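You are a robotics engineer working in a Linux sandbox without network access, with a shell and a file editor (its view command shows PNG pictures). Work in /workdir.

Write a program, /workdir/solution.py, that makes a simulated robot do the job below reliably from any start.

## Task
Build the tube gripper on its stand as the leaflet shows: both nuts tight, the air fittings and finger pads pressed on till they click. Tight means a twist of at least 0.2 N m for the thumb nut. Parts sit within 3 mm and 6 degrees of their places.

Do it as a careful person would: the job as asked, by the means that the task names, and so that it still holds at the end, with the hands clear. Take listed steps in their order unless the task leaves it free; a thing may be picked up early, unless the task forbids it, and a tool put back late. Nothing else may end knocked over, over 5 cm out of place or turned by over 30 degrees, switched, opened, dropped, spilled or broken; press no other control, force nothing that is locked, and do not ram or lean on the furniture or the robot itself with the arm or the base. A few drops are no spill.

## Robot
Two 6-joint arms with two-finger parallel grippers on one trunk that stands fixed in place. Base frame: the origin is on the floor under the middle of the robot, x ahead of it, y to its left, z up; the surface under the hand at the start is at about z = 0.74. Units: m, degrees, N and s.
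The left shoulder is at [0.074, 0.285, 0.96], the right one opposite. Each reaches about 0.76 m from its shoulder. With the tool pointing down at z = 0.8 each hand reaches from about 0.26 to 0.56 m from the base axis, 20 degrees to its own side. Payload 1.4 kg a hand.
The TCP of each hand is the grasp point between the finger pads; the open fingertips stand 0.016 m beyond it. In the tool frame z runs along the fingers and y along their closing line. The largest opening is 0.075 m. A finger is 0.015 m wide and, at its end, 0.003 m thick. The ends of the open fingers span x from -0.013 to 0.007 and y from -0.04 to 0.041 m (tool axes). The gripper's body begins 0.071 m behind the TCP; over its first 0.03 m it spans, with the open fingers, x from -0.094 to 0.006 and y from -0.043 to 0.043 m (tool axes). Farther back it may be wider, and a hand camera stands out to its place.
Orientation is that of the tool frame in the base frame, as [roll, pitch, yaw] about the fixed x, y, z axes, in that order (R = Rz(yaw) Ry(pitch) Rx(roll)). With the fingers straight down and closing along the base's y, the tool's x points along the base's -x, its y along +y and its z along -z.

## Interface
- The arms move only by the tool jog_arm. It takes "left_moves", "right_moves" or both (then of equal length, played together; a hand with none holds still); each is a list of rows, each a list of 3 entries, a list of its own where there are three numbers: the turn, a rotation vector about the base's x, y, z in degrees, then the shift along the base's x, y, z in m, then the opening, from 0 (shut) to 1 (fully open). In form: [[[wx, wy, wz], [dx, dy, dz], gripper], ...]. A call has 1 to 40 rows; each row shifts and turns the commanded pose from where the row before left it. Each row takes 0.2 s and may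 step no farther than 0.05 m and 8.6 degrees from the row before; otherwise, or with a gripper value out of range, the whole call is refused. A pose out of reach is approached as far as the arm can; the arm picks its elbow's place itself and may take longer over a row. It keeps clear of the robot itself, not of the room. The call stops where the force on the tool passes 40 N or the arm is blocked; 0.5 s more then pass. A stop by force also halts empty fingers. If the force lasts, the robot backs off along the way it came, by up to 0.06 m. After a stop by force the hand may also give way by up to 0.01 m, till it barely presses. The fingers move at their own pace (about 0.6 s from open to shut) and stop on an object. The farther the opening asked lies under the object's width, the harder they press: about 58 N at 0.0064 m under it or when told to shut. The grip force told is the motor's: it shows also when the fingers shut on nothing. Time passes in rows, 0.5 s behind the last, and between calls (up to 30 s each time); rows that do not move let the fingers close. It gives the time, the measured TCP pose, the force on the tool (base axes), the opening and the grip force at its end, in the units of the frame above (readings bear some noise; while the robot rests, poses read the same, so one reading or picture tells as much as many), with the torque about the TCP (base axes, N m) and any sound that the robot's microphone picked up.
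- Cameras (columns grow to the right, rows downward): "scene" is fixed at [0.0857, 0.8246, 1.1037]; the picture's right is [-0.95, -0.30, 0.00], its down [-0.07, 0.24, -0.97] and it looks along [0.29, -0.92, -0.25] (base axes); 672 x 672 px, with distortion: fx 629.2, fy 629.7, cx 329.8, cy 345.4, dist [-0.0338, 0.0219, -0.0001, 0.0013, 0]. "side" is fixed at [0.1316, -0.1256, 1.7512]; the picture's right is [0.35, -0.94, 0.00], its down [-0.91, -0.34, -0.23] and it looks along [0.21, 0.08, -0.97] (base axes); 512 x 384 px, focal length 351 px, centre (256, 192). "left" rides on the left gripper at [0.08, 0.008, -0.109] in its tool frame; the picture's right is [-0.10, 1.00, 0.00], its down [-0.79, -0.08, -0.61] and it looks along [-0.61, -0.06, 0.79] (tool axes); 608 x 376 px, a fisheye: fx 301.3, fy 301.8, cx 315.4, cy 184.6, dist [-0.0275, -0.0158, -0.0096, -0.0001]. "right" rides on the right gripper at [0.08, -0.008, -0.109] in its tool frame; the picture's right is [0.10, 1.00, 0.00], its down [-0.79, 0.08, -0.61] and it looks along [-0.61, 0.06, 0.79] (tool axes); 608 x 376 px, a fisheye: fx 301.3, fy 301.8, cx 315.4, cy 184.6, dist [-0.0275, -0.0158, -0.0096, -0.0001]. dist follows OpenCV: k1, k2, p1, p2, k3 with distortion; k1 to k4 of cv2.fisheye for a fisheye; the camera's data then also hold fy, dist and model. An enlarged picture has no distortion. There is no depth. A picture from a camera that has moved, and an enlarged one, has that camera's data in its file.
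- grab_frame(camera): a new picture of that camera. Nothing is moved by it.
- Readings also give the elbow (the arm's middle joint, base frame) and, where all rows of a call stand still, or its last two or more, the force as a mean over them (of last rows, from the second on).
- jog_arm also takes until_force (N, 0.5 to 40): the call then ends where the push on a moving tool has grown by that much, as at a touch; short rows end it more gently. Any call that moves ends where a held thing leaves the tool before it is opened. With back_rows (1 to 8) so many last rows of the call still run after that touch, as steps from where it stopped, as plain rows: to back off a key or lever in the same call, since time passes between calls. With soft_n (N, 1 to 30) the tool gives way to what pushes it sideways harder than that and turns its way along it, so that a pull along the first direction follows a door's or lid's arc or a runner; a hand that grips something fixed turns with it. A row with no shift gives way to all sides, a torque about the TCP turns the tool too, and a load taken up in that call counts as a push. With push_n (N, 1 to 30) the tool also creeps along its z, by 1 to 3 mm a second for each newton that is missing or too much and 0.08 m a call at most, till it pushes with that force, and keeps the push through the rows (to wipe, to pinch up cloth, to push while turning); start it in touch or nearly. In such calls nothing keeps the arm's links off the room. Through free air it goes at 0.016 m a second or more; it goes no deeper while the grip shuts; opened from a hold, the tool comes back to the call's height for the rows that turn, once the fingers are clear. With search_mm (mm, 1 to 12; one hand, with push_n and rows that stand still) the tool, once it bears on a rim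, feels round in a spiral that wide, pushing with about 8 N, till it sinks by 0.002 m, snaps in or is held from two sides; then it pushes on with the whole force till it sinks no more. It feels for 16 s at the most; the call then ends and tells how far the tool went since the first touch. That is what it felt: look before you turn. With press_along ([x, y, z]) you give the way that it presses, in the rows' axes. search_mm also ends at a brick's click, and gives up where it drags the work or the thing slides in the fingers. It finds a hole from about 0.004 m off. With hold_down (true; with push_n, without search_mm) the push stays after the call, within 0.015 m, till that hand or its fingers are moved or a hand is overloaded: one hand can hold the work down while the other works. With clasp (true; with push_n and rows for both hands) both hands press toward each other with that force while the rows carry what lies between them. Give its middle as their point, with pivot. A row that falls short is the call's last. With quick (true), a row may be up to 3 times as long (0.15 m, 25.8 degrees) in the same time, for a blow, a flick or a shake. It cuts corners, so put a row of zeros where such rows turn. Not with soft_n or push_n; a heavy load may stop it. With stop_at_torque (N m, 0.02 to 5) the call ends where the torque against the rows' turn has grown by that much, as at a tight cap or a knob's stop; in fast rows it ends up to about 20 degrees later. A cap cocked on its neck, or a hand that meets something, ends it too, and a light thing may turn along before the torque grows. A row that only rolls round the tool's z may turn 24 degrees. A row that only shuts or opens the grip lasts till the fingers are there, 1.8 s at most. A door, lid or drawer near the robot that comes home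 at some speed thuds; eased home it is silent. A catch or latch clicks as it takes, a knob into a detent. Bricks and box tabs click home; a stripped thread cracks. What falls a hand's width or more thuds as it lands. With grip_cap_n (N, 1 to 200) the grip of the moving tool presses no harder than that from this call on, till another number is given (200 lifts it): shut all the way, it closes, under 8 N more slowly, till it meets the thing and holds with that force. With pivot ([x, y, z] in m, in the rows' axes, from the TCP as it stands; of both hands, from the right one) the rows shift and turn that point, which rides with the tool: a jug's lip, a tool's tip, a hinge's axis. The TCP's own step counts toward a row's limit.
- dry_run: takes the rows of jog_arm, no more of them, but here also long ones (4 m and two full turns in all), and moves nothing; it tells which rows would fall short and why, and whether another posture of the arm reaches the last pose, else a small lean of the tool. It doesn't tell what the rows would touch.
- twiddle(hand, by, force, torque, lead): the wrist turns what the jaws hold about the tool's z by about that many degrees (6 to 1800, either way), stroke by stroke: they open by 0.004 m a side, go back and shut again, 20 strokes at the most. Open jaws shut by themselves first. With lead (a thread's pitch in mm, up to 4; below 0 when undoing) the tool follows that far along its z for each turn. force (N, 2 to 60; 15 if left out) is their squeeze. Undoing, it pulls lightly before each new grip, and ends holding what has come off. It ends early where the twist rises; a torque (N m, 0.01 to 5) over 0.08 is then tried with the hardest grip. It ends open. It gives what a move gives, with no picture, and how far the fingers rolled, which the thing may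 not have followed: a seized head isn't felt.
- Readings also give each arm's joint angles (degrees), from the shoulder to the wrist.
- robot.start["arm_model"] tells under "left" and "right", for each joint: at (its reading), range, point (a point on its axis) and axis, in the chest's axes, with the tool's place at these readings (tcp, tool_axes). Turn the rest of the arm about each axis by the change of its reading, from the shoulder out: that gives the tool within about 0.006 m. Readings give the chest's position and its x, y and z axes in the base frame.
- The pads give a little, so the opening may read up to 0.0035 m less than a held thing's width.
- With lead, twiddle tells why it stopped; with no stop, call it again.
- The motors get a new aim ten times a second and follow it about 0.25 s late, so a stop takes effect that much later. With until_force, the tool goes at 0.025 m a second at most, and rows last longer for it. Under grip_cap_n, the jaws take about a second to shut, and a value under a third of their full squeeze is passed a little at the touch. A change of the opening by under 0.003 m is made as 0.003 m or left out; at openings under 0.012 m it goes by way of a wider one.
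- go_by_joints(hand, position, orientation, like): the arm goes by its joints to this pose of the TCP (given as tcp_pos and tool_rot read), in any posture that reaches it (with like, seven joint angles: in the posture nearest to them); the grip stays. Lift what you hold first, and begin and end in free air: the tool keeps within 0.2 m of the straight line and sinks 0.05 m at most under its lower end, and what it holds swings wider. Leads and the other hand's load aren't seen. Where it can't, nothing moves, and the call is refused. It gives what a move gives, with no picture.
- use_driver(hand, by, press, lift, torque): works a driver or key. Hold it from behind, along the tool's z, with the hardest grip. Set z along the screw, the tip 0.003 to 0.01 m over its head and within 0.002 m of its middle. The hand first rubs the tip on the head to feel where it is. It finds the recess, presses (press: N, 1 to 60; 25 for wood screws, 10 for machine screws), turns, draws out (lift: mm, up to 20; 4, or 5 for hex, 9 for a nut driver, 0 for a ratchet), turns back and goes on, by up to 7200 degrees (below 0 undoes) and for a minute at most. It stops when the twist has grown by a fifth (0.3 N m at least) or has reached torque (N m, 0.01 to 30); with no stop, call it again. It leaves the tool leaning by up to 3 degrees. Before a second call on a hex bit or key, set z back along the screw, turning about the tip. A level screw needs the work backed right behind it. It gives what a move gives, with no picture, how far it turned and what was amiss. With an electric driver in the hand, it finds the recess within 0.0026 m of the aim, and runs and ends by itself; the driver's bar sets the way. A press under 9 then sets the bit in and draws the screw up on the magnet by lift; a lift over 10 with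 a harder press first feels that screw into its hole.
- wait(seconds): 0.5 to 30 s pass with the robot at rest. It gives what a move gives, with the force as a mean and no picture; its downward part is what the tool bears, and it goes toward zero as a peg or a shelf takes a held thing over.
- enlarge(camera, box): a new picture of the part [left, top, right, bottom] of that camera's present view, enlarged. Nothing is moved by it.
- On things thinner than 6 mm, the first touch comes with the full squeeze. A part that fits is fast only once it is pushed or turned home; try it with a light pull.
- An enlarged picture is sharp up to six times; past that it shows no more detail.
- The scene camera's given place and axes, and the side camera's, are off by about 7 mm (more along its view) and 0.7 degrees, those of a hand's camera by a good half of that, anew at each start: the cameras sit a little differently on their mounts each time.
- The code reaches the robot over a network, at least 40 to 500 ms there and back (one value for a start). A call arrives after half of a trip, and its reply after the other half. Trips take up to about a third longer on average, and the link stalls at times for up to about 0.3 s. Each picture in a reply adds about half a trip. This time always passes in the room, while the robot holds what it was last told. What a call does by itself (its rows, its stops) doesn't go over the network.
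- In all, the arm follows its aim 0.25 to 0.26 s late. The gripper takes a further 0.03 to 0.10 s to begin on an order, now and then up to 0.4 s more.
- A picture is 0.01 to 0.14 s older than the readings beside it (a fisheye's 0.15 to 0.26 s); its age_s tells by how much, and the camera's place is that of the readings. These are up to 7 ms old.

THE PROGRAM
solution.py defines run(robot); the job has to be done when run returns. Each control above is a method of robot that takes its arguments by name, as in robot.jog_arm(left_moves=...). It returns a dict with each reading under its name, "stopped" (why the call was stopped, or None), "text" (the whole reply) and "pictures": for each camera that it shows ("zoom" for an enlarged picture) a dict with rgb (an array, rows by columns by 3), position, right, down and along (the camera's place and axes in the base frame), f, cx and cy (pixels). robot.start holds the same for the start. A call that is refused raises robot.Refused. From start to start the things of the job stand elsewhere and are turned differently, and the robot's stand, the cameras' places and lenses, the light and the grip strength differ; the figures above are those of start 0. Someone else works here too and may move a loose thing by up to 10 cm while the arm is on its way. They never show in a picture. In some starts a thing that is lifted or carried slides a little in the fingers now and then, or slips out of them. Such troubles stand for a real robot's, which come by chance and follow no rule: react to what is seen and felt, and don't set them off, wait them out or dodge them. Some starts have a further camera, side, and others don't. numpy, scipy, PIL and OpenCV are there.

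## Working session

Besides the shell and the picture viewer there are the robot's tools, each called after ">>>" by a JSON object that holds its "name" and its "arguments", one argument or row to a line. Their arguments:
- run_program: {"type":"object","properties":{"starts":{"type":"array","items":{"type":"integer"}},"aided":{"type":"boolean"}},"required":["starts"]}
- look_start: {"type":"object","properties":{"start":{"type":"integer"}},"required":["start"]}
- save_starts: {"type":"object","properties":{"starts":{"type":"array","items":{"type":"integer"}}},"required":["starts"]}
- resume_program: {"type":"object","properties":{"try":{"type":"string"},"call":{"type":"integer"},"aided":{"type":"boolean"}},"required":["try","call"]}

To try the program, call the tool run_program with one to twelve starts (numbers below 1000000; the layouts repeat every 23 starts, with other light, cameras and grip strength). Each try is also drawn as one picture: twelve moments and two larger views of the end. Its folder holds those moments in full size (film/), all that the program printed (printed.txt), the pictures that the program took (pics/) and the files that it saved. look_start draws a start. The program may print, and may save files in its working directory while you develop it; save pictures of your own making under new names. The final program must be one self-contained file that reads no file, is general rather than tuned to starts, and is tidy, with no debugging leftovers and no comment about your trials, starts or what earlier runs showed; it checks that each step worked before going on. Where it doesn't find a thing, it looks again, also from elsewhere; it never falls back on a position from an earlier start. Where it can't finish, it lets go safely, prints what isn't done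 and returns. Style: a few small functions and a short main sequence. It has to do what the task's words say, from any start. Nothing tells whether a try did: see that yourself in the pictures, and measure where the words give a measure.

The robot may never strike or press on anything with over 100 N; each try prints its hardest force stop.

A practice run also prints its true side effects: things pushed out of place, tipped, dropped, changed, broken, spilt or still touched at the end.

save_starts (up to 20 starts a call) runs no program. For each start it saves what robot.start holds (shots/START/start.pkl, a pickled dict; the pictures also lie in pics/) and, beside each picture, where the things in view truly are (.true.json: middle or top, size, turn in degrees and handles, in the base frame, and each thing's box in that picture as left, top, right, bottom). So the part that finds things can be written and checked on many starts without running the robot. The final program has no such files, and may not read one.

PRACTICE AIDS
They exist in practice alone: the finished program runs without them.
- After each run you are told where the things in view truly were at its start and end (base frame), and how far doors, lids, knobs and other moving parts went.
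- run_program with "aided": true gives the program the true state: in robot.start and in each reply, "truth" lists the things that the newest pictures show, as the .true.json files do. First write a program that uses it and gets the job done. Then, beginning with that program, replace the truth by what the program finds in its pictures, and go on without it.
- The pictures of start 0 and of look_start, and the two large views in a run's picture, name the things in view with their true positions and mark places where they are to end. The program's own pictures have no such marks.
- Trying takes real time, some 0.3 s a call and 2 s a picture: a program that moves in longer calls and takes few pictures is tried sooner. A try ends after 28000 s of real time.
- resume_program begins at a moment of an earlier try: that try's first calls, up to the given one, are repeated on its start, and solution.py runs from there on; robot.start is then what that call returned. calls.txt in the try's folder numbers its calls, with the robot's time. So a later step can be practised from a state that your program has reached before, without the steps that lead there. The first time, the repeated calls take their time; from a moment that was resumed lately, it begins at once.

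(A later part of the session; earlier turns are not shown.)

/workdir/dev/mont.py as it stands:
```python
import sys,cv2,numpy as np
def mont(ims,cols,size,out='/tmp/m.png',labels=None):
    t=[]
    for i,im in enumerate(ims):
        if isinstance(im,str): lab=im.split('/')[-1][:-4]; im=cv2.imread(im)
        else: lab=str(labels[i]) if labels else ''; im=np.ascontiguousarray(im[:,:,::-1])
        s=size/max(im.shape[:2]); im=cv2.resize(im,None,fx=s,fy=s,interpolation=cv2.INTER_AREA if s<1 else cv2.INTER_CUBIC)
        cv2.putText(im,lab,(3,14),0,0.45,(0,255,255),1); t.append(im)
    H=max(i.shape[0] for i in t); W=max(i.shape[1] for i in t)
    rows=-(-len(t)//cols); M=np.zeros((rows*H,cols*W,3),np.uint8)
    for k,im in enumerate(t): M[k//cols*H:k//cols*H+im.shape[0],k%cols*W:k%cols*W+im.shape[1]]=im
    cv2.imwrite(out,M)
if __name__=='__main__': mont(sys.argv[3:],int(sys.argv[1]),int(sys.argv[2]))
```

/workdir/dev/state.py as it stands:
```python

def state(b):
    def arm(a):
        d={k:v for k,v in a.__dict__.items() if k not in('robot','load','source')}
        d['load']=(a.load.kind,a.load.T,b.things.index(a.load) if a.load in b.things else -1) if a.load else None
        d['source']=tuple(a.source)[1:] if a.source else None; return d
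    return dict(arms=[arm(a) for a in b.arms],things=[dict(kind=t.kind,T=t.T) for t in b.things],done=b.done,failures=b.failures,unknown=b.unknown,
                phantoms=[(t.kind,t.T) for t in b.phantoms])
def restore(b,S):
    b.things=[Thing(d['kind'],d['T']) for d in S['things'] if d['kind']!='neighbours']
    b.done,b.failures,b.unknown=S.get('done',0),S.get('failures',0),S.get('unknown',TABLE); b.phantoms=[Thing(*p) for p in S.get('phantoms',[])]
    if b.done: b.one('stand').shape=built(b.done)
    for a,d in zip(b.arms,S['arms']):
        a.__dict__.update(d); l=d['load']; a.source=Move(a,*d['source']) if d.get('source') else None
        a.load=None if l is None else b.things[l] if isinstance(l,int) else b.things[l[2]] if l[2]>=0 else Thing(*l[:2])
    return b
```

```bash
cd /workdir; cat src/j_hand.py; cat src/i_plan.py
```

```text
# ---------------------------------------------------------------- picking and placing

def fit_stand(bench, view, reach=9):
    """Corrects the pose of the stand, with all that is on it, from a view."""
    stand, fits = bench.one("stand"), []
    for reach, turn in ((reach, 1), (14, 1.5), (30, 4)):
        cov = spread([0.5, 0.5, turn], [1 + reach / 3, 1 + reach / 3, 2.5])
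        fits.append(match(view, stand, bench.without(stand), reach, cov))
        if fits[-1].support > 0.62:
            break
    if not plausible("stand", max(fits, key=by_merit)):
        bench.astray = True
        raise Trouble("the stand is not where it was")
    stand.T = max(fits, key=by_merit).T


def refind_stand(bench):
    stand = bench.one("stand")
    view, T = look(bench, stand.middle(), 170, 330), stand.T
    guesses = [copy.copy(stand) for _ in range(5)]
    for guess, turn in zip(guesses, range(-24, 25, 12)):
        guess.T = T @ spin(Z, turn)
    fit = max((match(view, guess, (), 35, spread(3, 20)) for guess in guesses), key=by_merit)
    stand.T = fit.T if plausible("stand", fit, 0.1) else T
    if stand.T is T:
        spot_stand([view, *sweep(bench)], stand)
    bench.astray = False


def observe(bench, arm, thing):
    """Corrects a loose thing's pose from where the arm is. Tells whether it was seen."""
    view = arm.shoot(thing.middle(), 0.85 * thing.shape.radius + 14)
    fit = match(view, thing, bench.without(thing), 8, spread(3, 4))
    if plausible(thing.kind, fit):
        thing.T = ends(thing.kind, fit.T)[right_way_round(view, thing.kind, fit.T, bench.without(thing)) < 0]
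        seat(bench, thing, view)
    return plausible(thing.kind, fit)


def show_load(bench, arm, least):
    """A view of the load, from at least that much higher, where nothing stands between it and the camera."""
    solids, corners = planes_of(bench.without(arm.load)), arm.load.shape.corners
    poses = lifted(arm.tool(arm.goal), np.arange(least, 70, 12))
    for T in poses[arm.leeway(arm.reach(poses)) > 0]:
        if not hidden(solids, place(T @ arm.hold, corners), (T @ arm.mount)[:3, 3], 2).any():
            if norm(T - arm.tool(arm.goal)) > 1:
                arm.glide(T)
            break
    view = arm.shoot(arm.load.middle(), arm.load.shape.radius + 8)
    if not arm.holds():
        raise Trouble(f"the {arm.load.kind} slipped out")
    return view


def feel_hold(bench, arm):
    """Corrects how the load sits between the fingers: a little, or more if two views show it slid or turned."""
    thing, others, view = arm.load, bench.without(arm.load), show_load(bench, arm, 0)
    about_tool = gap(arm.hold, about(10 * Z, nudge(np.eye(6) / 1e3)) @ arm.hold) * 1e3
    cov = about_tool.T @ spread([0.7, 1.2, 0.7], [1.5, 0.5, 1.5]) @ about_tool
    fit = match(view, thing, others, 6, cov / (12 if arm.clarity else 1))
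    for turns, lead in (([0], 0.05), (range(-30, 31, 10), 0.12)):
        if fit.support < 0.93 * (arm.clarity or 0.8) - lead + 0.05:
            poses = view.tool @ about(10 * Z, spin(Y, np.array(turns))) @ arm.hold
            other = max((match(view, Thing(thing.kind, T), others, 12, 10 * cov) for T in poses), key=by_merit)
            fit = other if other.support > fit.support + lead and plausible(thing.kind, other) else fit
    sight, shift = unit(thing.middle() - view.eye), thing.middle(fit.T) - thing.middle()
    end_on = 0.75 * ramp(abs(sight @ thing.T[:3, 2]), 0.85, 0.94)  # then the picture tells little of the distance
    hold = inv(view.tool) @ at(*-end_on * sight * (sight @ shift)) @ fit.T
    seen = fit.support > max(0.3, 0.75 * arm.clarity) and fit.colour > 0.35
    if plausible(thing.kind, fit) and norm(np.cross(sight, shift)) > 2:
        holds, view = np.array([arm.hold, inv(view.tool) @ fit.T]), show_load(bench, arm, 12)
        old, new = (refine(view, thing.shape, T, T, cov / 12, (), (5, 3, 2)) for T in view.tool @ holds)
        seen = new.merit > old.merit or norm(thing.middle(new.T) - thing.middle(old.T)) < 1
    if seen:
        arm.hold, thing.T, arm.clarity = hold, view.tool @ hold, arm.clarity or fit.support


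def above(bench, arm, T, least, *widths):
    """The pose at least that far above a tool pose from which hand and load can move off, or the highest in reach."""
    poses = lifted(T, np.arange(0, 130, 5))
    poses = poses[:max(1, np.cumprod(arm.leeway(arm.reach(poses)) > [-9] + [0] * 25).sum())]
    fine = free(arm, bench.relief(), poses, 12, *widths) & (poses[:, 2, 3] > T[2, 3] + least - 1)
    return poses[fine.argmax() if fine.any() else -1]


def approach(bench, arm, T, least, *opening):
    """Takes the arm to above a tool pose."""
    bench.travel(arm, arm.reach(above(bench, arm, T, least, *opening)), *opening)


def rise(bench, arm, least=25):
    """Goes up till the hand can move off and, if it is empty, shut."""
    arm.glide(above(bench, arm, arm.tool(arm.goal), least, arm.width, arm.width if arm.load else 0))


def pick(bench, thing, move):
    """Takes a thing up, if it is seen to be where the move expects it. Tells whether it was."""
    arm, expected, grip = move.arm, thing.T, move.skew @ move.grip
    approach(bench, arm, thing.T @ grip, RISE, move.opening)
    if not observe(bench, arm, thing):
        if not inspect(bench, thing, [arm]):
            bench.things.remove(thing)
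            bench.phantoms.append(thing)
            raise Trouble(f"the {thing.kind} is not where it was")
        if norm(thing.middle() - thing.middle(expected)) > 8 or not alike(thing.shape, thing.T, expected):
            return False
        thing.T = at(*thing.middle() - thing.middle(expected)) @ expected
        approach(bench, arm, thing.T @ grip, RISE, move.opening)
    T = thing.T @ grip
    if thing.T[:3, 2] @ expected[:3, 2] < 0 or arm.leeway(arm.reach(lifted(T, np.array([0, RISE])))).min() < -3:
        return False
    arm.settle(lifted(T, min(30, (arm.tool(arm.goal) - T)[2, 3] - 5)), 1.5)
    arm.settle(T, 1.2, 3, 6)
    if (arm.tool(arm.q) - T)[2, 3] > 5.2:
        raise Trouble(f"the fingers do not get down beside the {thing.kind}")
    arm.drive(0)
    if arm.width > move.width + 2:
        arm.drive(0)
    if abs(arm.width + 1 - move.width) > 3:
        release(bench, arm, move.opening)
        raise Trouble(f"the fingers missed the {thing.kind}")
    arm.load, arm.hold, arm.clarity = thing, inv(arm.under_load()) @ thing.T @ move.skew, 0
    arm.hold[1, 3], arm.source = inv(move.grip)[1, 3], move._replace(T=thing.T @ move.skew, release=move.opening)
    rise(bench, arm, RISE)
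    feel_hold(bench, arm)
    return True


def release(bench, arm, opening):
    """Lets go where the tool is, and rises."""
    arm.load = None
    arm.relax()
    arm.drive(arm.q, arm.q, opening)
    rise(bench, arm)


def put_down(bench, move):
    arm, thing = move.arm, move.arm.load
    approach(bench, arm, move.T @ inv(arm.hold), 25)
    feel_hold(bench, arm)
    T = move.T @ inv(arm.hold)
    arm.settle(at(z=8) @ T, 2)
    arm.glide(T, 4, -1.5 * Z)
    arm.drive(arm.command(arm.reach(at(z=(arm.tool(arm.q) - T)[2, 3]) @ T)))
    release(bench, arm, move.release)
    up = max((side * axis for side in BOTH for axis in thing.T[:3, :3].T), key=Z.dot)
    if thing.kind == "pad" and angle(up, Z) > 8:
        thing.T = at(z=-2.3) @ about(thing.middle(), inv(facing(up))) @ thing.T


def fetch(bench, thing, goals, height, leaning=27):
    """Gets a thing into a grip that suits one of the goals, putting it down on the way if need be."""
    bench.sought = thing
    for _ in range(6):
        move = plan(bench, thing, goals, height, leaning)
        if pick(bench, thing, move):
            if move.final:
                return move
            put_down(bench, move)
    raise Trouble(f"the {thing.kind} does not come into a suitable grip")


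def hardship(bench, thing, poses, obstacles):
    """For each pose of a thing, what the best grip on it would cost with these further obstacles about."""
    relief = Relief(bench.without(thing) + obstacles)
    return np.min([rate(arm, relief, thing.kind, poses, 50)[0].min(1) for arm in bench.arms], 0)


def set_aside(bench, thing, obstacles):
    """Puts a thing down where it is easy to get at, clear of all others and of these further obstacles."""
    places = resting_places(bench, Relief(bench.without(thing) + obstacles), thing)
    if not len(places):
        raise Trouble(f"there is no room for the {thing.kind}")
    costs = hardship(bench, thing, places, obstacles)
    put_down(bench, fetch(bench, thing, places[costs <= costs.min() + 5], RISE, 50))


def make_room(bench, thing):
    """Moves away the loose parts that lie close beside a thing."""
    for other in bench.parts():
        if other is not thing and outside(other.planes(), place(thing.T, thing.shape.corners)).min() < 18:
            set_aside(bench, other, [])


def put_back(bench, arm):
    """Puts the load down where it was taken or, if that was not on the flat, at a place that suits its grip."""
    arm.glide(arm.tool(arm.q))
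    rise(bench, arm, 0)
    move, relief = arm.source, bench.relief()
    if relief.height(arm.load.middle(move.T)) > BOARD + 1:
        places = resting_places(bench, relief, arm.load)
        T = places @ inv(arm.hold)
        fine = (elbow_room(arm, relief, T, RISE) > 6) & relief.clears(T, move.release, 2)
        move = move._replace(T=places[fine][T[fine, 2, 2].argmin()]) if fine.any() else move
    put_down(bench, move)


def recover(bench, trouble=None):
    """After a trouble: puts back what a hand holds, gets the hands clear, and forgets a part that gave trouble."""
    doubtful = bench.sought if trouble else None
    if trouble:
        print(f"Trying again: {trouble}")
        bench.failures += 1
    for arm in bench.arms:
        arm.mishaps.append(arm.tool(arm.q))
        arm.straightest = max(21, arm.straightest - 4 * isinstance(trouble, Unreachable))
        if arm.holds():
            with contextlib.suppress(Trouble):
                put_back(bench, arm)
                doubtful = None
        if arm.load or not free(arm, bench.relief(), arm.tool(arm.q)[None], 11)[0]:
            with contextlib.suppress(Trouble):
                release(bench, arm, arm.width + 8 if arm.opening < arm.width - 3 else arm.opening)
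    if doubtful in bench.things:
        bench.things.remove(doubtful)
        bench.phantoms += [doubtful] * (doubtful.kind in ("dowel", "finger"))
        bench.unknown = TALLEST if doubtful.kind == "body" else bench.unknown


# ---------------------------------------------------------------- choosing grips

# Where a part may be gripped: the part's axis along which the fingers close, the width there, the point, and a cost.
FITTING_HOLDS = (("y", 13.7, (0, 0, 29), 0), ("y", 13.7, (0, 0, 35), 2), ("y", 15, (0, 0, 12), 5),
                 ("z", 37.7, (0, 0, 18.8), 7))
HOLDS = {
    "dowel": [("y", 8, (0, 0, z), cost) for z, cost in ((25, 0), (20, 0.5), (12, 0.5), (7, 0))]
             + [("z", 32, (0, 0, 16), 5)],
    "spacer": [("y", 44, (x, 0, 6), abs(x) / 20) for x in (0, -25, 25, -50, 50)],
    "body": (("x", 42, (0, 0, 100), 0), ("x", 42, (0, 0, 91), 0.3), ("y", 29.6, (0, 0, 59), 1.5),
             ("y", 10, (18, 0, 105), 6), ("y", 10, (-18, 0, 105), 6)),
    "nut": (("y", 25.5, (0, 0, 10.5), 0), ("z", 16, (0, 0, 8), 5)),
    "sensor": [(axis, width, (0, 0, z), cost) for axis, width in (("y", 8), ("x", 10))
               for z, cost in ((37, 0), (12, 2))] + [("z", 44, (0, 0, 22), 6)],
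    "red fitting": FITTING_HOLDS,
    "blue fitting": FITTING_HOLDS,
    "finger": [(axis, width, (0, 0, z), 0) for axis, width in (("y", 20), ("x", 16)) for z in (24, 10)]
              + [("z", 34, (0, 0, 17), 4)],
    "pad": [(axis, width, (0, 0, z), cost) for axis, width in (("y", 20), ("x", 16))
            for z, cost in ((11, 0), (15, 0.3))] + [("z", 20, (0, 0, 10), 3)],
}
CLOSINGS = {"x": (0, 0, 90), "y": (0, 0, 0), "z": (90, 0, 0)}
TOUCHES = ((0, 8, 0), (0, 12, 0.5), (3.5, 13, 1.5), (-4, 13, 1.5))  # x and z on the finger's face, and a cost
ROOMS = ((16, 6, 0), (11, 2, 2), (5, 2, 6), (4, 0, 9))  # opening beyond the width, margin round the hand, and a cost
REGRIP, RISE = 6, 45
HANDY = ((400, 300), (400, -300), (330, 0), (400, 130), (400, -130))
Move = collections.namedtuple("Move", "arm skew grip width opening T release final")


@functools.cache
def grips(kind):
    """The tool's poses in the part's frame, by grip and by the part's symmetry, with each grip's width and cost."""
    spins, rows = KINDS[kind].spins, []
    for (axis, width, point, cost), (x, z, more), lean, flip in itertools.product(
            HOLDS[kind], TOUCHES, range(-180, 180, 15), (0, 180)):
        if (flip and spins > 1 and axis != "z") or (lean and spins > 2 and axis == "z"):
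            continue
        G = at(*point) @ pose(CLOSINGS[axis]) @ spin(Z, flip) @ spin(Y, 180 - lean) @ at(-x, 0, -z)
        points = place(G, np.vstack(hand_points(round(width + 2)))[::2])
        if outside(SHAPES[kind].planes, points).min() > 0 and (kind != "body" or x == 0):
            rows.append((spin(Z, np.arange(spins) * 360 / spins) @ G, width, cost + more))
    return [np.array(column) for column in zip(*rows)]


def elbow_room(arm, relief, T, rise):
    """The joints' leeway at tool poses and that far above them; none where the wrist's motor would touch something."""
    q = arm.reach(T)
    room = arm.leeway(q)
    i = np.flatnonzero(room > 0)
    motor = (arm.footing @ frames(arm.base, q[i])[4] @ [-65, 0, 0, 1])[:, :3]
    room[i] = np.minimum(room[i], arm.leeway(arm.reach(lifted(T[i], rise))))
    room[i] *= motor[:, 2] - relief.height(motor, 38) > 40
    return room


def rate(arm, relief, kind, poses, leaning, rise=RISE):
    """For each pose of a part and each grip: the cost, the best of the alike grips, and the opening."""
    G, widths, costs = grips(kind)
    slope, down = np.einsum("nj,kvja->ankv", poses[:, 2, :3], G[..., :3, 1:3])
    n, k, v = np.nonzero((down < -0.2) & (abs(slope) < 0.7))
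    T = poses[n] @ G[k, v]
    room = elbow_room(arm, relief, T, rise)
    cost = costs[k] + (angle(T[:, :3, 2], -Z) / leaning) ** 2 + (18 - room).clip(0) / 5 + 8 * slope[n, k, v] ** 2
    cost += (angle(T[:, :3, :3] @ [-0.55, 0, 0.83], -Z) - 35).clip(0) ** 2 / leaning ** 2
    cost += abs(poses[n, 2, 2]) * {"dowel": 2, "sensor": 3}.get(kind, 0)  # on end they topple easily
    for old in arm.mishaps:
        cost += 4 * (norm((T - old)[:, :3, 3], axis=1) < 70) * (norm((T - old)[:, :3, :3], axis=(1, 2)) < 0.5)
    table, openings = np.full(down.shape, np.inf), np.zeros(down.shape)
    for width, (more, margin, dearer) in itertools.product(np.unique(widths), ROOMS):
        i = np.flatnonzero((widths[k] == width) & (room > 3) & np.isinf(table[n, k, v]))
        i = i[relief.clears(T[i], width + more, margin)]
        i = i[relief.clears(T[i], width - 3, 0)]
        table[n[i], k[i], v[i]], openings[n[i], k[i], v[i]] = cost[i] + dearer, width + more
    best = table.argmin(2)[..., None]
    return table.min(2), best[..., 0], np.take_along_axis(openings, best, 2)[..., 0]


def resting_places(bench, relief, thing):
    """Poses in which a thing could be put down: flat, clear of others and handy for the arms."""
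    spots = place(bench.one("board").T, np.mgrid[-400:281:12, -140:141:12, 0:1].reshape(3, -1).T)
    spots[:, 2] = relief.height(spots)
    spots = spots[(spots[:, 0] > 265) & (spots[:, 2] < BOARD + 1)]
    distances, poses = norm(spots[:, :2] - np.array(HANDY)[:, None], axis=2), []
    for turn in np.vstack([turns[::2] for turns in rests(thing.kind)]):
        if abs(turn[2, :3]).max() > 0.999 or thing.kind == "body":
            points = spots[:, None] + place(turn, thing.shape.edges[::8, :3])
            floor = relief.height(points, -4).min(1)
            room = sum(relief.height(points, margin).max(1) - floor < 1 for margin in (8, 16, 28))
            nearest = set((distances - 130 * room + 999 * (room == 0)).argmin(1))
            poses += [at(*spots[i]) @ turn for i in nearest if room[i]]
    return np.array(poses).reshape(-1, 4, 4)


def tipped(thing, poses):
    """A pad's resting poses, tipped a little in four ways. Let go so, it drops onto its face."""
    tilts = (15 * X, -15 * X, 15 * Y, -15 * Y) if thing.kind == "pad" else ()
    return [at(z=2.3) @ poses @ about(thing.shape.middle, pose(tilt)) for tilt in tilts]


def skews(thing):
    """Ways to take a thing, square or a little askew, which the closing fingers put right; and their costs."""
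    yaws, leans, lifts = np.reshape(np.meshgrid((0, -12, 12, -24, 24), (0, -5, 5), (0, 2)), (3, -1))
    costs = abs(yaws) / 4 + abs(leans) / 5 + lifts / 2
    poses = about(thing.middle(), at(z=lifts) @ spin(Z, yaws) @ spin(Y, leans)) @ thing.T
    return inv(thing.T) @ poses, costs + 2 * (costs > 0)


def plan(bench, thing, goals, rise, leaning):
    """The next move for a thing: to one of the goals, or to a resting place from where another grip gets it there."""
    relief, (G, widths, _), (askew, dearer) = bench.relief(thing), grips(thing.kind), skews(thing)

    def both(poses, *details):
        ratings = (rate(arm, relief, thing.kind, poses, *details) for arm in bench.arms)
        return [np.hstack(tables) for tables in zip(*ratings)]

    here, poses = both(thing.T @ askew, 50), np.array(goals)
    there, first = both(poses, leaning, rise), here[0] + dearer[:, None]
    total = first[0] + there[0]
    stages = () if total.min() < there[0].min() + REGRIP + 3 else resting_places(bench, relief, thing)
    if len(stages):
        drops = np.vstack([stages, *tipped(thing, stages)])
        between, onward = both(drops, 50), there[0].min(0)
        for _ in range(3):
            later = np.resize((between[0][:len(stages)] + onward).min(1), len(drops))
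            via = between[0] + REGRIP + (later + 2 * (np.arange(len(drops)) >= len(stages)))[:, None]
            onward = np.minimum(onward, via.min(0))
        total, poses = np.vstack([total, first.min(0) + via]), np.vstack([poses, drops])
        there = [np.vstack(pair) for pair in zip(there, between)]
    if np.isinf(total.min()):
        raise Unreachable(f"no grip gets the {thing.kind} to its place")
    total += min(bench.failures, 4) * 1.5 * bench.dice.random(total.shape[1])
    n, column = np.unravel_index(total.argmin(), total.shape)
    k, s = column % len(G), 0 if n < len(goals) else first[:, column].argmin()
    grip = G[k, here[1][s, column]]
    return Move(bench.arms[column // len(G)], askew[s], grip, widths[k], here[2][s, column] + dearer[s] / 2,
                poses[n] @ G[k, there[1][n, column]] @ inv(grip), there[2][n, column], n < len(goals))
```

```bash
cd /workdir; ls runs | tail -14; ls runs/042_start65/ | head -20; cat dev/h.py; grep -n "spacer" runs/042_start65/log.txt | head -40
```

```text
041_start83
041_start84
042_start45
042_start46
042_start51
042_start53
042_start58
042_start59
042_start62
042_start63
042_start65
042_start71
042_start77
042_start79
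calls.txt
ck
film
film.png
log.pkl
log.txt
pics
printed.txt
s
solution.py
v
exec(open('/workdir/dev/p1.py').read().split("if __name__")[0])
sys.path.insert(0,'/workdir/dev'); from lay import things; import glob,re
NAME={'gripper stand':'stand','dowel pin':'dowel','spacer plate':'spacer','gripper body':'body','thumb nut':'nut','jaw sensor':'sensor','red air fitting':'red fitting','blue air fitting':'blue fitting','gripper finger':'finger','finger pad':'pad'}
def truth(s): return [(NAME[t['name']],np.array(t['centre'])*1000,t['tilt'],t['yaw']) for t in things(s%23) if t['name'] in NAME]
def lastck(run): return max(glob.glob(f'/workdir/runs/{run}/ck/*.pkl'),key=lambda f:int(f.split('/')[-1][:-4]))
6:[108 248s c104] inspect spacer True v 33 [346.3 230.3 756.2] moved 1.0 tilt 0.0 sup 0.81 col 1.00 credit 0.31
91:[363 768s c246] CHECK step 2 spacer 363
93:[363 768s c246] plan spacer [346. 230. 756.] left skew [0. 0. 0.] w 44 open 60.0 60.0 tilt 0.0 0.0 q [-21.  28. 123.  26.  -0.  59.] [-19.  50.  74.  53.  -1. -73.] final
95:[366 774s c247]    obs spacer v 84 sup 0.79 col 0.99 turn [ 0.2 -0.3  0.4] shift [-1.3  2.5  0.6]
96:[373 783s c247]    hold spacer v 85 sup 0.83 col 0.99 turn [-0.   0.1  0. ] shift [ 0.8 -0.  -0.3]
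98:[379 793s c248]    hold spacer v 87 sup 0.81 col 1.00 turn [0.  0.1 0. ] shift [-0.  -0.   0.1]
108:[399 822s c250] sighted spacer [ 7.6 -0.5 -0.4 -0.2  0.1 19.1]
110:[399 822s c251] plan spacer [464. 112. 807.] left skew [-0.  0. -0.] w 44 open 60.0 60.0 tilt 8.0 0.0 q [-18.  41.  86.  42.   3. -72.] [-19.  49.  75.  52.  -0. -73.] final
112:[402 828s c251]    obs spacer v 90 sup 0.85 col 1.00 turn [1.6 0.2 0.6] shift [ 0.8  1.2 -0.6]
113:[409 838s c251]    hold spacer v 91 sup 0.81 col 0.98 turn [ 0.1  0.2 -0.1] shift [ 1.4 -0.   0.4]
115:[415 845s c252]    hold spacer v 93 sup 0.79 col 0.98 turn [ 0.  0. -0.] shift [ 0.  0. -0.]
125:[433 872s c253] sighted spacer [ 7.5 -0.6 -0.4 -0.3  0.  19.1]
127:[433 872s c255] plan spacer [464. 113. 808.] left skew [ 0.  0. -0.] w 44 open 60.0 60.0 tilt 8.0 1.0 q [-18.  41.  86.  42.   2. -72.] [-19.  49.  76.  52.  -1. -73.] final
129:[436 879s c255]    obs spacer v 96 sup 0.84 col 0.99 turn [1.6 0.1 0.6] shift [ 0.6  1.1 -0.8]
130:[444 889s c255]    hold spacer v 97 sup 0.79 col 0.98 turn [ 0.2  0.4 -0.1] shift [1.7 0.  0.6]
132:[450 896s c256]    hold spacer v 99 sup 0.75 col 0.99 turn [ 0.  -0.1  0. ] shift [ 0.1 -0.  -0.2]
142:[471 925s c258] sighted spacer [ 7.5 -0.6 -0.4 -0.3  0.  19.1]
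144:[471 925s c259] plan spacer [464. 112. 807.] left skew [-0.  0. -0.] w 44 open 60.0 60.0 tilt 8.0 1.0 q [-18.  41.  86.  42.   2. -72.] [-19.  49.  76.  51.  -1. -73.] final
146:[474 932s c260]    obs spacer v 102 sup 0.85 col 0.99 turn [1.6 0.2 0.7] shift [ 0.9  1.1 -0.8]
147:[486 947s c260]    hold spacer v 103 sup 0.80 col 0.98 turn [ 0.1  0.4 -0.2] shift [ 1.6 -0.   0.8]
149:[492 954s c261]    hold spacer v 105 sup 0.75 col 0.98 turn [ 0.  -0.1 -0. ] shift [ 0.1 -0.  -0.2]
159:[513 983s c262] sighted spacer [ 7.5 -0.6 -0.4 -0.4  0.1 19.1]
161:[513 983s c264] plan spacer [464. 112. 807.] left skew [-0. -0. -0.] w 44 open 60.0 60.0 tilt 8.0 1.0 q [-18.  41.  86.  42.   2. -72.] [-19.  49.  76.  52.  -1. -73.] final
163:[516 991s c264]    obs spacer v 108 sup 0.84 col 0.99 turn [1.5 0.1 0.6] shift [ 0.8  1.1 -0.7]
164:[523 1000s c265]    hold spacer v 109 sup 0.79 col 0.98 turn [0.1 0.3 0. ] shift [ 0.9 -0.1  0.1]
166:[529 1007s c265]    hold spacer v 111 sup 0.82 col 0.98 turn [ 0.  0. -0.] shift [ 0.  0. -0.]
176:[547 1034s c267] sighted spacer [ 7.5 -0.6 -0.4 -0.3  0.1 19.1]
178:[547 1034s c268] plan spacer [464. 113. 808.] left skew [0. 0. 0.] w 44 open 60.0 60.0 tilt 8.0 1.0 q [-18.  41.  86.  42.   2. -72.] [-19.  49.  76.  52.  -1. -73.] final
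180:[550 1041s c269]    obs spacer v 114 sup 0.84 col 0.99 turn [1.7 0.  0.6] shift [ 0.4  1.1 -0.7]
181:[557 1051s c269]    hold spacer v 115 sup 0.80 col 0.98 turn [ 0.1  0.5 -0.1] shift [ 0.5 -0.   0.5]
183:[563 1058s c270]    hold spacer v 117 sup 0.81 col 0.97 turn [ 0.  -0.1  0. ] shift [-0.  -0.  -0.2]
193:[582 1085s c271] sighted spacer [ 7.5 -0.6 -0.4 -0.3  0.1 19.1]
195:[582 1085s c273] plan spacer [464. 113. 807.] left skew [0. 0. 0.] w 44 open 60.0 60.0 tilt 8.0 1.0 q [-18.  41.  86.  42.   2. -72.] [-19.  49.  76.  51.  -1. -73.] final
197:[585 1092s c273]    obs spacer v 120 sup 0.82 col 0.99 turn [1.7 0.2 0.6] shift [ 0.8  0.7 -0.7]
198:[592 1102s c273]    hold spacer v 121 sup 0.77 col 0.99 turn [0.1 0.2 0. ] shift [ 0.5 -0.1  0.5]
200:[598 1109s c274]    hold spacer v 123 sup 0.82 col 0.98 turn [ 0.  0. -0.] shift [-0.  0. -0.]
210:[617 1136s c276] sighted spacer [ 7.6 -0.6 -0.4 -0.3  0.  19.1]
212:[617 1136s c277] plan spacer [464. 112. 807.] left skew [0. 0. 0.] w 44 open 60.0 60.0 tilt 8.0 1.0 q [-18.  41.  86.  42.   2. -72.] [-19.  49.  75.  52.  -1. -73.] final
214:[620 1144s c277]    obs spacer v 126 sup 0.84 col 0.99 turn [ 1.6 -0.   0.6] shift [ 0.7  1.  -0.7]
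215:[627 1153s c278]    hold spacer v 127 sup 0.81 col 0.97 turn [ 0.1  0.2 -0. ] shift [ 0.5 -0.1  0.3]
```

```bash
cd /workdir; cat src/d_vision.py; cat src/b_shape.py
```

```text
# ---------------------------------------------------------------- seeing

def ramp(value, zero, one):
    return np.clip((value - zero) / (one - zero), 0, 1)


def tones(rgb, board):
    """Redness, blueness and lightness, as logarithms relative to the colour of the board."""
    r, g, b = np.moveaxis(np.log((rgb + 8) / (board + 8)), -1, 0)
    return r - g, b - g, (r + g + b) / 3


def colours(rgb, board):
    """How well pixels agree with each of the kit's colours."""
    red, blue, light = tones(rgb, board)
    plain = ramp(abs(red + 0.1), 0.3, 0.2) * ramp(abs(blue - 0.15), 0.35, 0.25)
    brass = ramp(blue, -0.1, -0.35) * ramp(red, 0.45, 0.3)
    return np.array([0 * red, plain * ramp(blue, 0.05, 0.18), plain * ramp(light, -0.2, -0.6), brass, brass,
                     ramp(red, 0.3, 0.45) * ramp(blue, -0.08, -0.2), ramp(red, 0.2, 0.4) * ramp(blue, -0.18, -0.06),
                     ramp(blue, 0.38, 0.55)])


class View:
    """An enlarged picture of a hand camera, with the arm's state when it was taken."""

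    def __init__(self, picture, arm):
        self.rgb = cv2.GaussianBlur(picture["rgb"].astype(np.float32), (0, 0), 0.9)
        self.f, self.centre = picture["f"], np.array([picture["cx"], picture["cy"]]) - 0.5
        self.arm, self.q, self.width = arm, arm.q.copy(), arm.width
        self.locate()

    def locate(self):
        self.tool = self.arm.tool(self.q)
        self.camera = self.tool @ self.arm.mount
        self.eye, self.layers = self.camera[:3, 3], {}
        self.hand = [planes - [0, 0, 0, 1.2] for planes in hand(round(self.width)).planes_at(self.tool)[:-3]]

    def pixels(self, points):
        c = (points - self.eye) @ self.camera[:3, :3]
        return self.centre + self.f * c[..., :2] / c[..., 2:].clip(1)

    def points(self, pixels, z):
        """Where the rays of pixels meet the height z."""
        rays = np.c_[pixels - self.centre, np.full(len(pixels), self.f)] @ self.camera[:3, :3].T
        return self.eye + rays * ((z - self.eye[2]) / rays[:, 2].clip(max=-1))[:, None]

    def zoom(self, point):
        """Pixels to a millimetre at that point."""
        return self.f / max(20, (point - self.eye) @ self.camera[:3, 2])

    def frames(self, points):
        return (abs(self.pixels(points) / self.rgb.shape[1::-1] - 0.5) < 0.49).all(1)

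    def shows(self, points, blockers=()):
        inside = self.frames(points)
        inside[inside] = ~hidden(self.hand + list(blockers), points[inside], self.eye)
        return inside

    def sample(self, pixels):
        return cv2.remap(self.rgb, pixels.astype(np.float32), None, cv2.INTER_LINEAR, borderMode=cv2.BORDER_REPLICATE)

    def maps(self, scale):
        """The shrunken picture as maps from 0 to 255: one for each colour, then edges of eight directions."""
        if scale not in self.layers:
            small = cv2.resize(self.rgb, None, fx=1 / scale, fy=1 / scale, interpolation=cv2.INTER_AREA)
            level = 8 * (small.mean(2, keepdims=True) + 30)
            gx, gy = cv2.Sobel(small, -1, 1, 0) / level, cv2.Sobel(small, -1, 0, 1) / level
            cos, sin = (gx * gx - gy * gy).sum(2), 2 * (gx * gy).sum(2)
            strength, turn = 1 - 1 / (1 + np.hypot(cos, sin) / 0.02 ** 2), np.arctan2(sin, cos)
            edges = [cv2.GaussianBlur(strength * np.cos(turn - k * np.pi / 4).clip(0) ** 2, (0, 0), 0.7)
                     for k in range(8)]
            stack = np.uint8(255 * np.concatenate([colours(small, self.arm.board_colour), edges]))
            self.layers[scale] = np.pad(stack, ((0, 0), (40, 40), (40, 40)))
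        return self.layers[scale]


def outline(view, shape, T, blockers, most=700):
    """The edge points that the view shows: in the shape's frame, as pixels, with their normals and lengths there."""
    points, along, first, second = np.hsplit(shape.edges, 4)
    sight = place(inv(T), view.eye[None]) - points
    a, b = (sight * first).sum(1) > 0, (sight * second).sum(1) > 0
    rounded = abs((first * second).sum(1) - 0.95) < 0.0495
    keep = np.flatnonzero(np.where(rounded, a ^ b, a | b) & view.frames(place(T, points)))
    skip = 1 + len(keep) // most
    keep = keep[::skip][view.shows(place(T, points[keep[::skip]]), shape.planes_at(T) + list(blockers))]
    pixels = view.pixels(place(T, points[keep]))
    tangent = view.pixels(place(T, points[keep] + along[keep])) - pixels
    return points[keep], pixels, unit(tangent[:, ::-1] * [-1, 1]), norm(tangent, axis=1) * shape.step * skip


def patches(view, shape, T, blockers, most=120):
    """Pixels at which the view should show the shape's coloured faces, and those colours."""
    points, normals, colour = place(T, shape.faces[:, :3]), shape.faces[:, 3:6] @ T[:3, :3].T, shape.faces[:, 6]
    area = np.cumsum((unit(view.eye - points) * normals).sum(1).clip(0) * (colour != ANY) * view.frames(points))
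    keep = np.searchsorted(area, np.linspace(0, area[-1], most + 2)[1:-1] if area[-1] else [])
    keep = keep[view.shows(points[keep], shape.planes_at(T) + list(blockers))]
    return view.pixels(points[keep]), colour[keep].astype(int)


def slide(view, shape, T, reach, blockers=(), grain=1.0):
    """Shifts a pose across the view, by up to reach, to where edges and colours match best. Gives match and pose."""
    _, pixels, normals, lengths = outline(view, shape, T, blockers, 200)
    if len(pixels) < 12:
        return 0, T
    zoom = view.zoom(place(T, shape.middle[None])[0])
    scale = int(2 ** np.clip(max(round(np.log2(zoom * grain)), np.ceil(np.log2(zoom * reach / 38))), 0, 4))
    r = min(39, int(reach * zoom / scale) + 1)
    windows = np.lib.stride_tricks.sliding_window_view(view.maps(scale), (2 * r + 1,) * 2, (1, 2))

    def match(pixels, layers, weights):
        u, v = ((pixels + 0.5) // scale).astype(int).T + 40 - r
        return np.tensordot(np.float32(weights / (255 * weights.sum() + 1e-9)), windows[layers, v, u], 1)

    spots, colour = patches(view, shape, T, blockers, 60)
    total = match(pixels, 8 + np.round(heading(normals) / 22.5).astype(int) % 8, lengths)
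    total += 0.5 * match(spots, colour, np.ones(len(spots)))
    _, best, _, spot = cv2.minMaxLoc(total)
    return best, at(*view.camera[:3, :2] @ (np.array(spot) - r) * scale / zoom) @ T


def search(view, shape, T, reach, blockers=()):
    """The three shifts of a pose, by up to reach in any direction, at which its edges match best."""
    points, _, normals, lengths = outline(view, shape, T, blockers, 200)
    if len(points) < 12:
        return []
    points = place(T, points)
    scale = int(2 ** np.clip(round(np.log2(view.zoom(points.mean(0)) * reach / 8)), 0, 4))
    shifts = np.mgrid[-6:7, -6:7, -6:7:1.5].reshape(3, -1).T @ facing(points.mean(0) - view.eye)[:3, :3].T * reach / 6
    maps, found = view.maps(scale), []
    pixels = (view.pixels(points + shifts[:, None]) + 0.5) // scale + 40
    u, v = pixels.clip(0, np.array(maps.shape[:0:-1]) - 1).astype(int).T
    total = lengths @ maps[8 + np.round(heading(normals) / 22.5).astype(int)[:, None] % 8, v, u]
    for _ in range(3):
        found.append(at(*shifts[total.argmax()]) @ T)
        total[norm(shifts - shifts[total.argmax()], axis=1) < reach / 2.5] = 0
    return found


def seek_edges(view, pixels, normals, reach):
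    """For each pixel, the offset to the likeliest edge along its normal and how clear that edge is."""
    steps = np.arange(-reach - 2, reach + 3)
    line = pixels[:, None] + steps[:, None] * normals[:, None]
    profile = sum(view.sample(line + side * normals[:, None, ::-1] * [-1, 1]) for side in (-1.5, 0, 1.5)) / 3
    slope = norm(profile[:, 2:] - profile[:, :-2], axis=2) / 2
    contrast = slope[:, 1:-1] / (profile[:, 2:-2].mean(2) + 30)
    peaks = (slope[:, 1:-1] >= slope[:, 2:]) & (slope[:, 1:-1] >= slope[:, :-2])
    merit = peaks * (contrast.clip(max=0.06) + 0.1 * contrast) * np.exp(-(steps[2:-2] / reach) ** 2)
    i, j = np.arange(len(pixels)), merit.argmax(1)
    a, b, c = slope[i, j], slope[i, j + 1], slope[i, j + 2]
    offset = steps[j + 2] + np.clip((a - c) / (2 * (a - 2 * b + c) - 1e-9), -0.5, 0.5)
    return offset, peaks[i, j] * ramp(contrast[i, j], 0.008, 0.03)


Fit = collections.namedtuple("Fit", "merit support colour T cov")


def refine(view, shape, T, prior, cov, blockers=(), reaches=(8, 5, 3, 2)):
    """Fits a shape's pose to the edges in a view, from T, given a prior pose and its covariance."""
    trust = inv(cov)
    for reach in reaches:
        points, pixels, normals, lengths = outline(view, shape, T, blockers)
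        if len(points) < 12:
            return Fit(-1e9, 0, 0, prior, cov)
        offset, clear = seek_edges(view, pixels, normals, reach)
        relative = inv(view.camera) @ T
        c = place(relative, points)
        push = view.f / c[:, 2:] * np.c_[normals, -(normals * c[:, :2]).sum(1) / c[:, 2]] @ relative[:3, :3]
        J, step, pull = np.c_[np.radians(np.cross(points, push)), push], np.zeros(6), trust @ gap(T, prior)
        share = lengths * min(1 / 8, 80 / lengths.sum())
        for _ in range(6):
            weight = share * clear / (1 + ((offset - J @ step) / (0.25 * reach + 0.3)) ** 2)
            total = J.T * weight @ J + trust
            step = solve(total, J.T * weight @ offset + pull)
        T = T @ nudge(step)
    zoom = view.zoom(place(T, shape.middle[None])[0])
    support = np.average(clear * np.exp(-((offset - J @ step) / max(1, 0.3 * zoom)) ** 2), weights=lengths)
    spots, colour = patches(view, shape, T, blockers)
    agreement = 1
    if len(spots):
        votes = colours(view.sample(spots[None])[0], view.arm.board_colour)[colour, np.arange(len(spots))]
        agreement = min(votes.mean(), 0.2 + votes[colour == colour.max()].mean() + (shape.radius > 50))
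    return Fit((support + 0.5 * agreement - 0.7) * lengths.sum() / zoom, support, agreement, T, inv(total))


def spread(turn, shift):
    """The covariance of a pose that is known to within a turn and a shift."""
    return np.diag(np.r_[turn * np.ones(3), shift * np.ones(3)] ** 2)


# ---------------------------------------------------------------- shapes

def rect(width, depth, z, x=0, y=0):
    return np.array([[-1, -1, 0], [1, -1, 0], [1, 1, 0], [-1, 1, 0]]) * [width / 2, depth / 2, 0] + [x, y, z]


def ring(diameter, z, x=0, y=0, corners=20):
    return place(spin(Z, np.arange(corners) * 360 / corners), X[None] * diameter / 2)[:, 0] + [x, y, z]


def slab(width, depth, bottom, top, x=0, y=0):
    return np.vstack([rect(width, depth, z, x, y) for z in (bottom, top)])


def rod(diameter, bottom, top, x=0, y=0, corners=20):
    return np.vstack([ring(diameter, z, x, y, corners) for z in (bottom, top)])


class Shape:
    """Convex solids (corners, colour) and flat marks (outline, colour), as bounding planes and sample points."""

    def __init__(self, solids=(), marks=(), step=2):
        self.solids, self.marks, self.step = list(solids), list(marks), step
        self.planes, self.edges, self.faces = [], [np.zeros((0, 12))], [np.zeros((0, 7))]
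        for corners, colour in self.solids:
            self.add_solid(ConvexHull(corners), colour)
        for outline, colour in self.marks:
            normal = unit(np.cross(outline[1] - outline[0], outline[2] - outline[1]))
            for a, b in zip(outline, np.roll(outline, 1, 0)):
                self.add_edge(a, b, normal, normal)
            for triangle in zip(outline[1:], outline[2:], itertools.repeat(outline[0])):
                self.add_face(np.array(triangle), normal, colour)
        self.edges, self.faces = np.vstack(self.edges), np.vstack(self.faces)
        self.corners = np.vstack([corners for corners, _ in self.solids + self.marks])
        self.middle = (self.corners.min(0) + self.corners.max(0)) / 2
        self.radius = norm(self.corners - self.middle, axis=1).max()

    def add_solid(self, hull, colour):
        self.planes.append(np.unique(hull.equations.round(6), axis=0))
        normals = hull.equations[:, :3]
        for i, triangle in enumerate(hull.simplices):
            self.add_face(hull.points[triangle], normals[i], colour)
            for k, j in enumerate(hull.neighbors[i]):
                if j > i and normals[i] @ normals[j] < 0.9999:
                    self.add_edge(*hull.points[np.delete(triangle, k)], normals[i], normals[j])

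    def add_edge(self, a, b, first, second):
        count = int(norm(b - a) / self.step + len(self.edges) * 0.618 % 1)
        points = a + (np.arange(count)[:, None] + 0.5) / max(count, 1) * (b - a)
        self.edges.append(np.c_[points, np.tile(np.r_[unit(b - a), first, second], (count, 1))])

    def add_face(self, triangle, normal, colour):
        count = int(norm(np.cross(*(triangle[1:] - triangle[0]))) / (4 * self.step ** 2) + len(self.faces) * 0.618 % 1)
        u, v = np.sqrt((np.arange(count) + 0.5) / max(count, 1)), (np.arange(count) * 0.618 + 0.5) % 1
        points = np.c_[1 - u, u * (1 - v), u * v] @ triangle
        self.faces.append(np.c_[points, np.tile(np.r_[normal, colour], (count, 1))])

    def planes_at(self, T):
        return [planes @ inv(T) for planes in self.planes]


def outside(solids, points):
    """How far each point lies outside all the solids, each given by its planes."""
    if not solids:
        return np.full(points.shape[:-1], 999.0)
    planes = np.vstack(solids)
    starts = np.cumsum([0] + [len(p) for p in solids[:-1]])
    return np.maximum.reduceat(points @ planes[:, :3].T + planes[:, 3], starts, -1).min(-1)


def hidden(solids, points, eye, margin=-0.25):
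    """Which points the solids, grown by the margin, hide from the eye."""
    if not solids or not len(points):
        return np.zeros(len(points), bool)
    planes = np.vstack(solids)
    starts = np.cumsum([0] + [len(p) for p in solids[:-1]])
    rate = (eye - points) @ planes[:, :3].T + 1e-9
    cross = (margin - points @ planes[:, :3].T - planes[:, 3]) / rate
    enter = np.maximum.reduceat(np.where(rate < 0, cross, 0), starts, 1).clip(0)
    return (enter < np.minimum.reduceat(np.where(rate > 0, cross, 1), starts, 1).clip(max=1)).any(1)
```

```bash
cd /workdir; cat dev/p1.py | head -50; ls runs/042_start65/v | head -3; ls runs/042_start65/s | head -5; ls runs/042_start65/s | wc -l; sed -n 1,40p dev/devlog.py; rm -f /tmp/m.png; ls runs/042_start65/s/*33* runs/042_start65/s/*84*
```

```text
import sys,time; src=''.join(open(f'/workdir/src/{f}').read() for f in sorted(__import__('os').listdir('/workdir/src')) if f.endswith('.py')); exec(compile(src,'lib','exec'))
np.set_printoptions(suppress=True,precision=2,linewidth=190)
import pickle
class FR:
    def __init__(s,n=0): s.start=pickle.load(open(f'/workdir/shots/{n}/start.pkl','rb'))
exec(open('/workdir/dev/state.py').read())
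def loadview(run,i,b=None):
    d=pickle.load(open(f'/workdir/runs/{run}/v/{i}.pkl','rb')); b=b or restore(Bench(FR()),d['state']); a=[a for a in b.arms if a.side==d['side']][0]; a.q,a.width=d['q'],d['width']
    raw=cv2.imread(f'/workdir/runs/{run}/v/{i}.png')[:,:,::-1]; v=View({**d['pic'],'rgb':raw},a); v.raw=np.ascontiguousarray(raw); v.id=i; v.d=d; return v,b
if __name__=='__main__':
    v,b=loadview('016_start0',40); stand=b.one('stand'); print([len(p) for p in hand_points(30)])
    for k,rel in(('spacer',at()),('body',at(z=12)),('red fitting',at(-16,-40,48)),('pad',at(18,0,122)),('nut',at(62,0,19))):
        t0=time.time(); G=grips(k)[0]; t1=time.time(); t=b.all(k)[-1]; m=plan(b,t,[stand.T@rel],45)
        print(k,G.shape,round(t1-t0,1),round(time.time()-t1,1),m.arm.side,'w',m.width,'open',m.opening,m.release,'tilt',angle((t.T@m.grip)[:3,2],-Z).round(),angle((m.T@m.grip)[:3,2],-Z).round(),'q',m.arm.reach(t.T@m.grip).round(),m.arm.reach(m.T@m.grip).round(),m.final,m.T[:3,3])
1.pkl
1.png
10.pkl
030_body_NO.jpg
033_spacer.jpg
034_redfitting.jpg
035_bluefitting.jpg
037_pad.jpg
152

# ======== DEV
import pickle,time,os,sys,traceback,zlib
np.set_printoptions(suppress=True,precision=2,linewidth=190)
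class Log:
    def __init__(s,robot): s.r=robot; s.start=robot.start; s.n=0; s.t=0; s.Refused=robot.Refused; s.f=open('log.pkl','wb'); s.note('start',{},robot.start)
    def note(s,n,k,r):
        s.t=r.get('time',s.t); s.last=r
        pickle.dump((n,k,{a:b for a,b in r.items() if a!='pictures'}),s.f); s.f.flush()
    def __getattr__(s,n):
        if n.startswith('__'): raise AttributeError(n)
        def f(**k):
            r=getattr(s.r,n)(**k); s.n+=1; s.note(n,k,r)
            for l in r.get('text','').split('\n'):
                if n not in('enlarge','grab_frame') and l and not l.startswith(('time','left_','right_','left joints','right joints','chest','truth','stops so')): P('   >',l[:200])
            return r
        return f
R=None; BASE=0; BENCH=[None]; NV=[0]; LAST=[None]; LASTFIT=[]
LOGF=open('log.txt','w')
def P(*a): _print(f'[{R.n+BASE} {R.t:.0f}s c{time.process_time():.0f}]',*a,flush=True,file=LOGF)
_print=print
def print(*a):
    P('!!',*a)
    if not str(a[0]).startswith('Trying'): _print(*a)
def check(b,name):
    os.makedirs('ck',exist_ok=True); pickle.dump(state(b),open(f'ck/{R.n+BASE}.pkl','wb')); P('CHECK',name,R.n+BASE)
def wrap(name,owner=None):
    def deco(h):
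        g=getattr(owner,name) if owner else globals()[name]
        f=lambda *a,**k:h(g,*a,**k)
        setattr(owner,name,f) if owner else globals().__setitem__(name,f)
    return deco
@wrap('shoot',Arm)
def _(g,self,point,radius):
    v=g(self,point,radius); NV[0]+=1; v.id=NV[0]; os.makedirs('v',exist_ok=True); p=R.last['pictures']['zoom']; LAST[0]=v
    cv2.imwrite(f'v/{v.id}.png',p['rgb'][:,:,::-1],[16,1]); pickle.dump(dict(pic={k:x for k,x in p.items() if k!='rgb'},side=self.side,q=self.q,width=self.width,n=R.n,point=point,radius=radius,state=state(BENCH[0])),open(f'v/{v.id}.pkl','wb')); return v
def snap(view,things,name,others=()):
    im=np.uint8(view.rgb.clip(0,255)).copy()
    for t,col in zip(things,[(0,255,0),(255,0,255),(0,255,255)]*9):
        for x,y in outline(view,t.shape,t.T,planes_of(o for o in list(things)+list(others) if o is not t))[1].round().astype(int): im[y,x]=col
runs/042_start65/s/033_spacer.jpg
runs/042_start65/s/084_obs_spacer.jpg
runs/042_start65/s/133_hold_spacer.jpg
```

```bash
cd /workdir; rm -f /tmp/m.png; python dev/mont.py 3 520 runs/042_start65/s/033_spacer.jpg runs/042_start65/s/084_obs_spacer.jpg runs/042_start65/s/085*.jpg
```

```text
(no output)
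```

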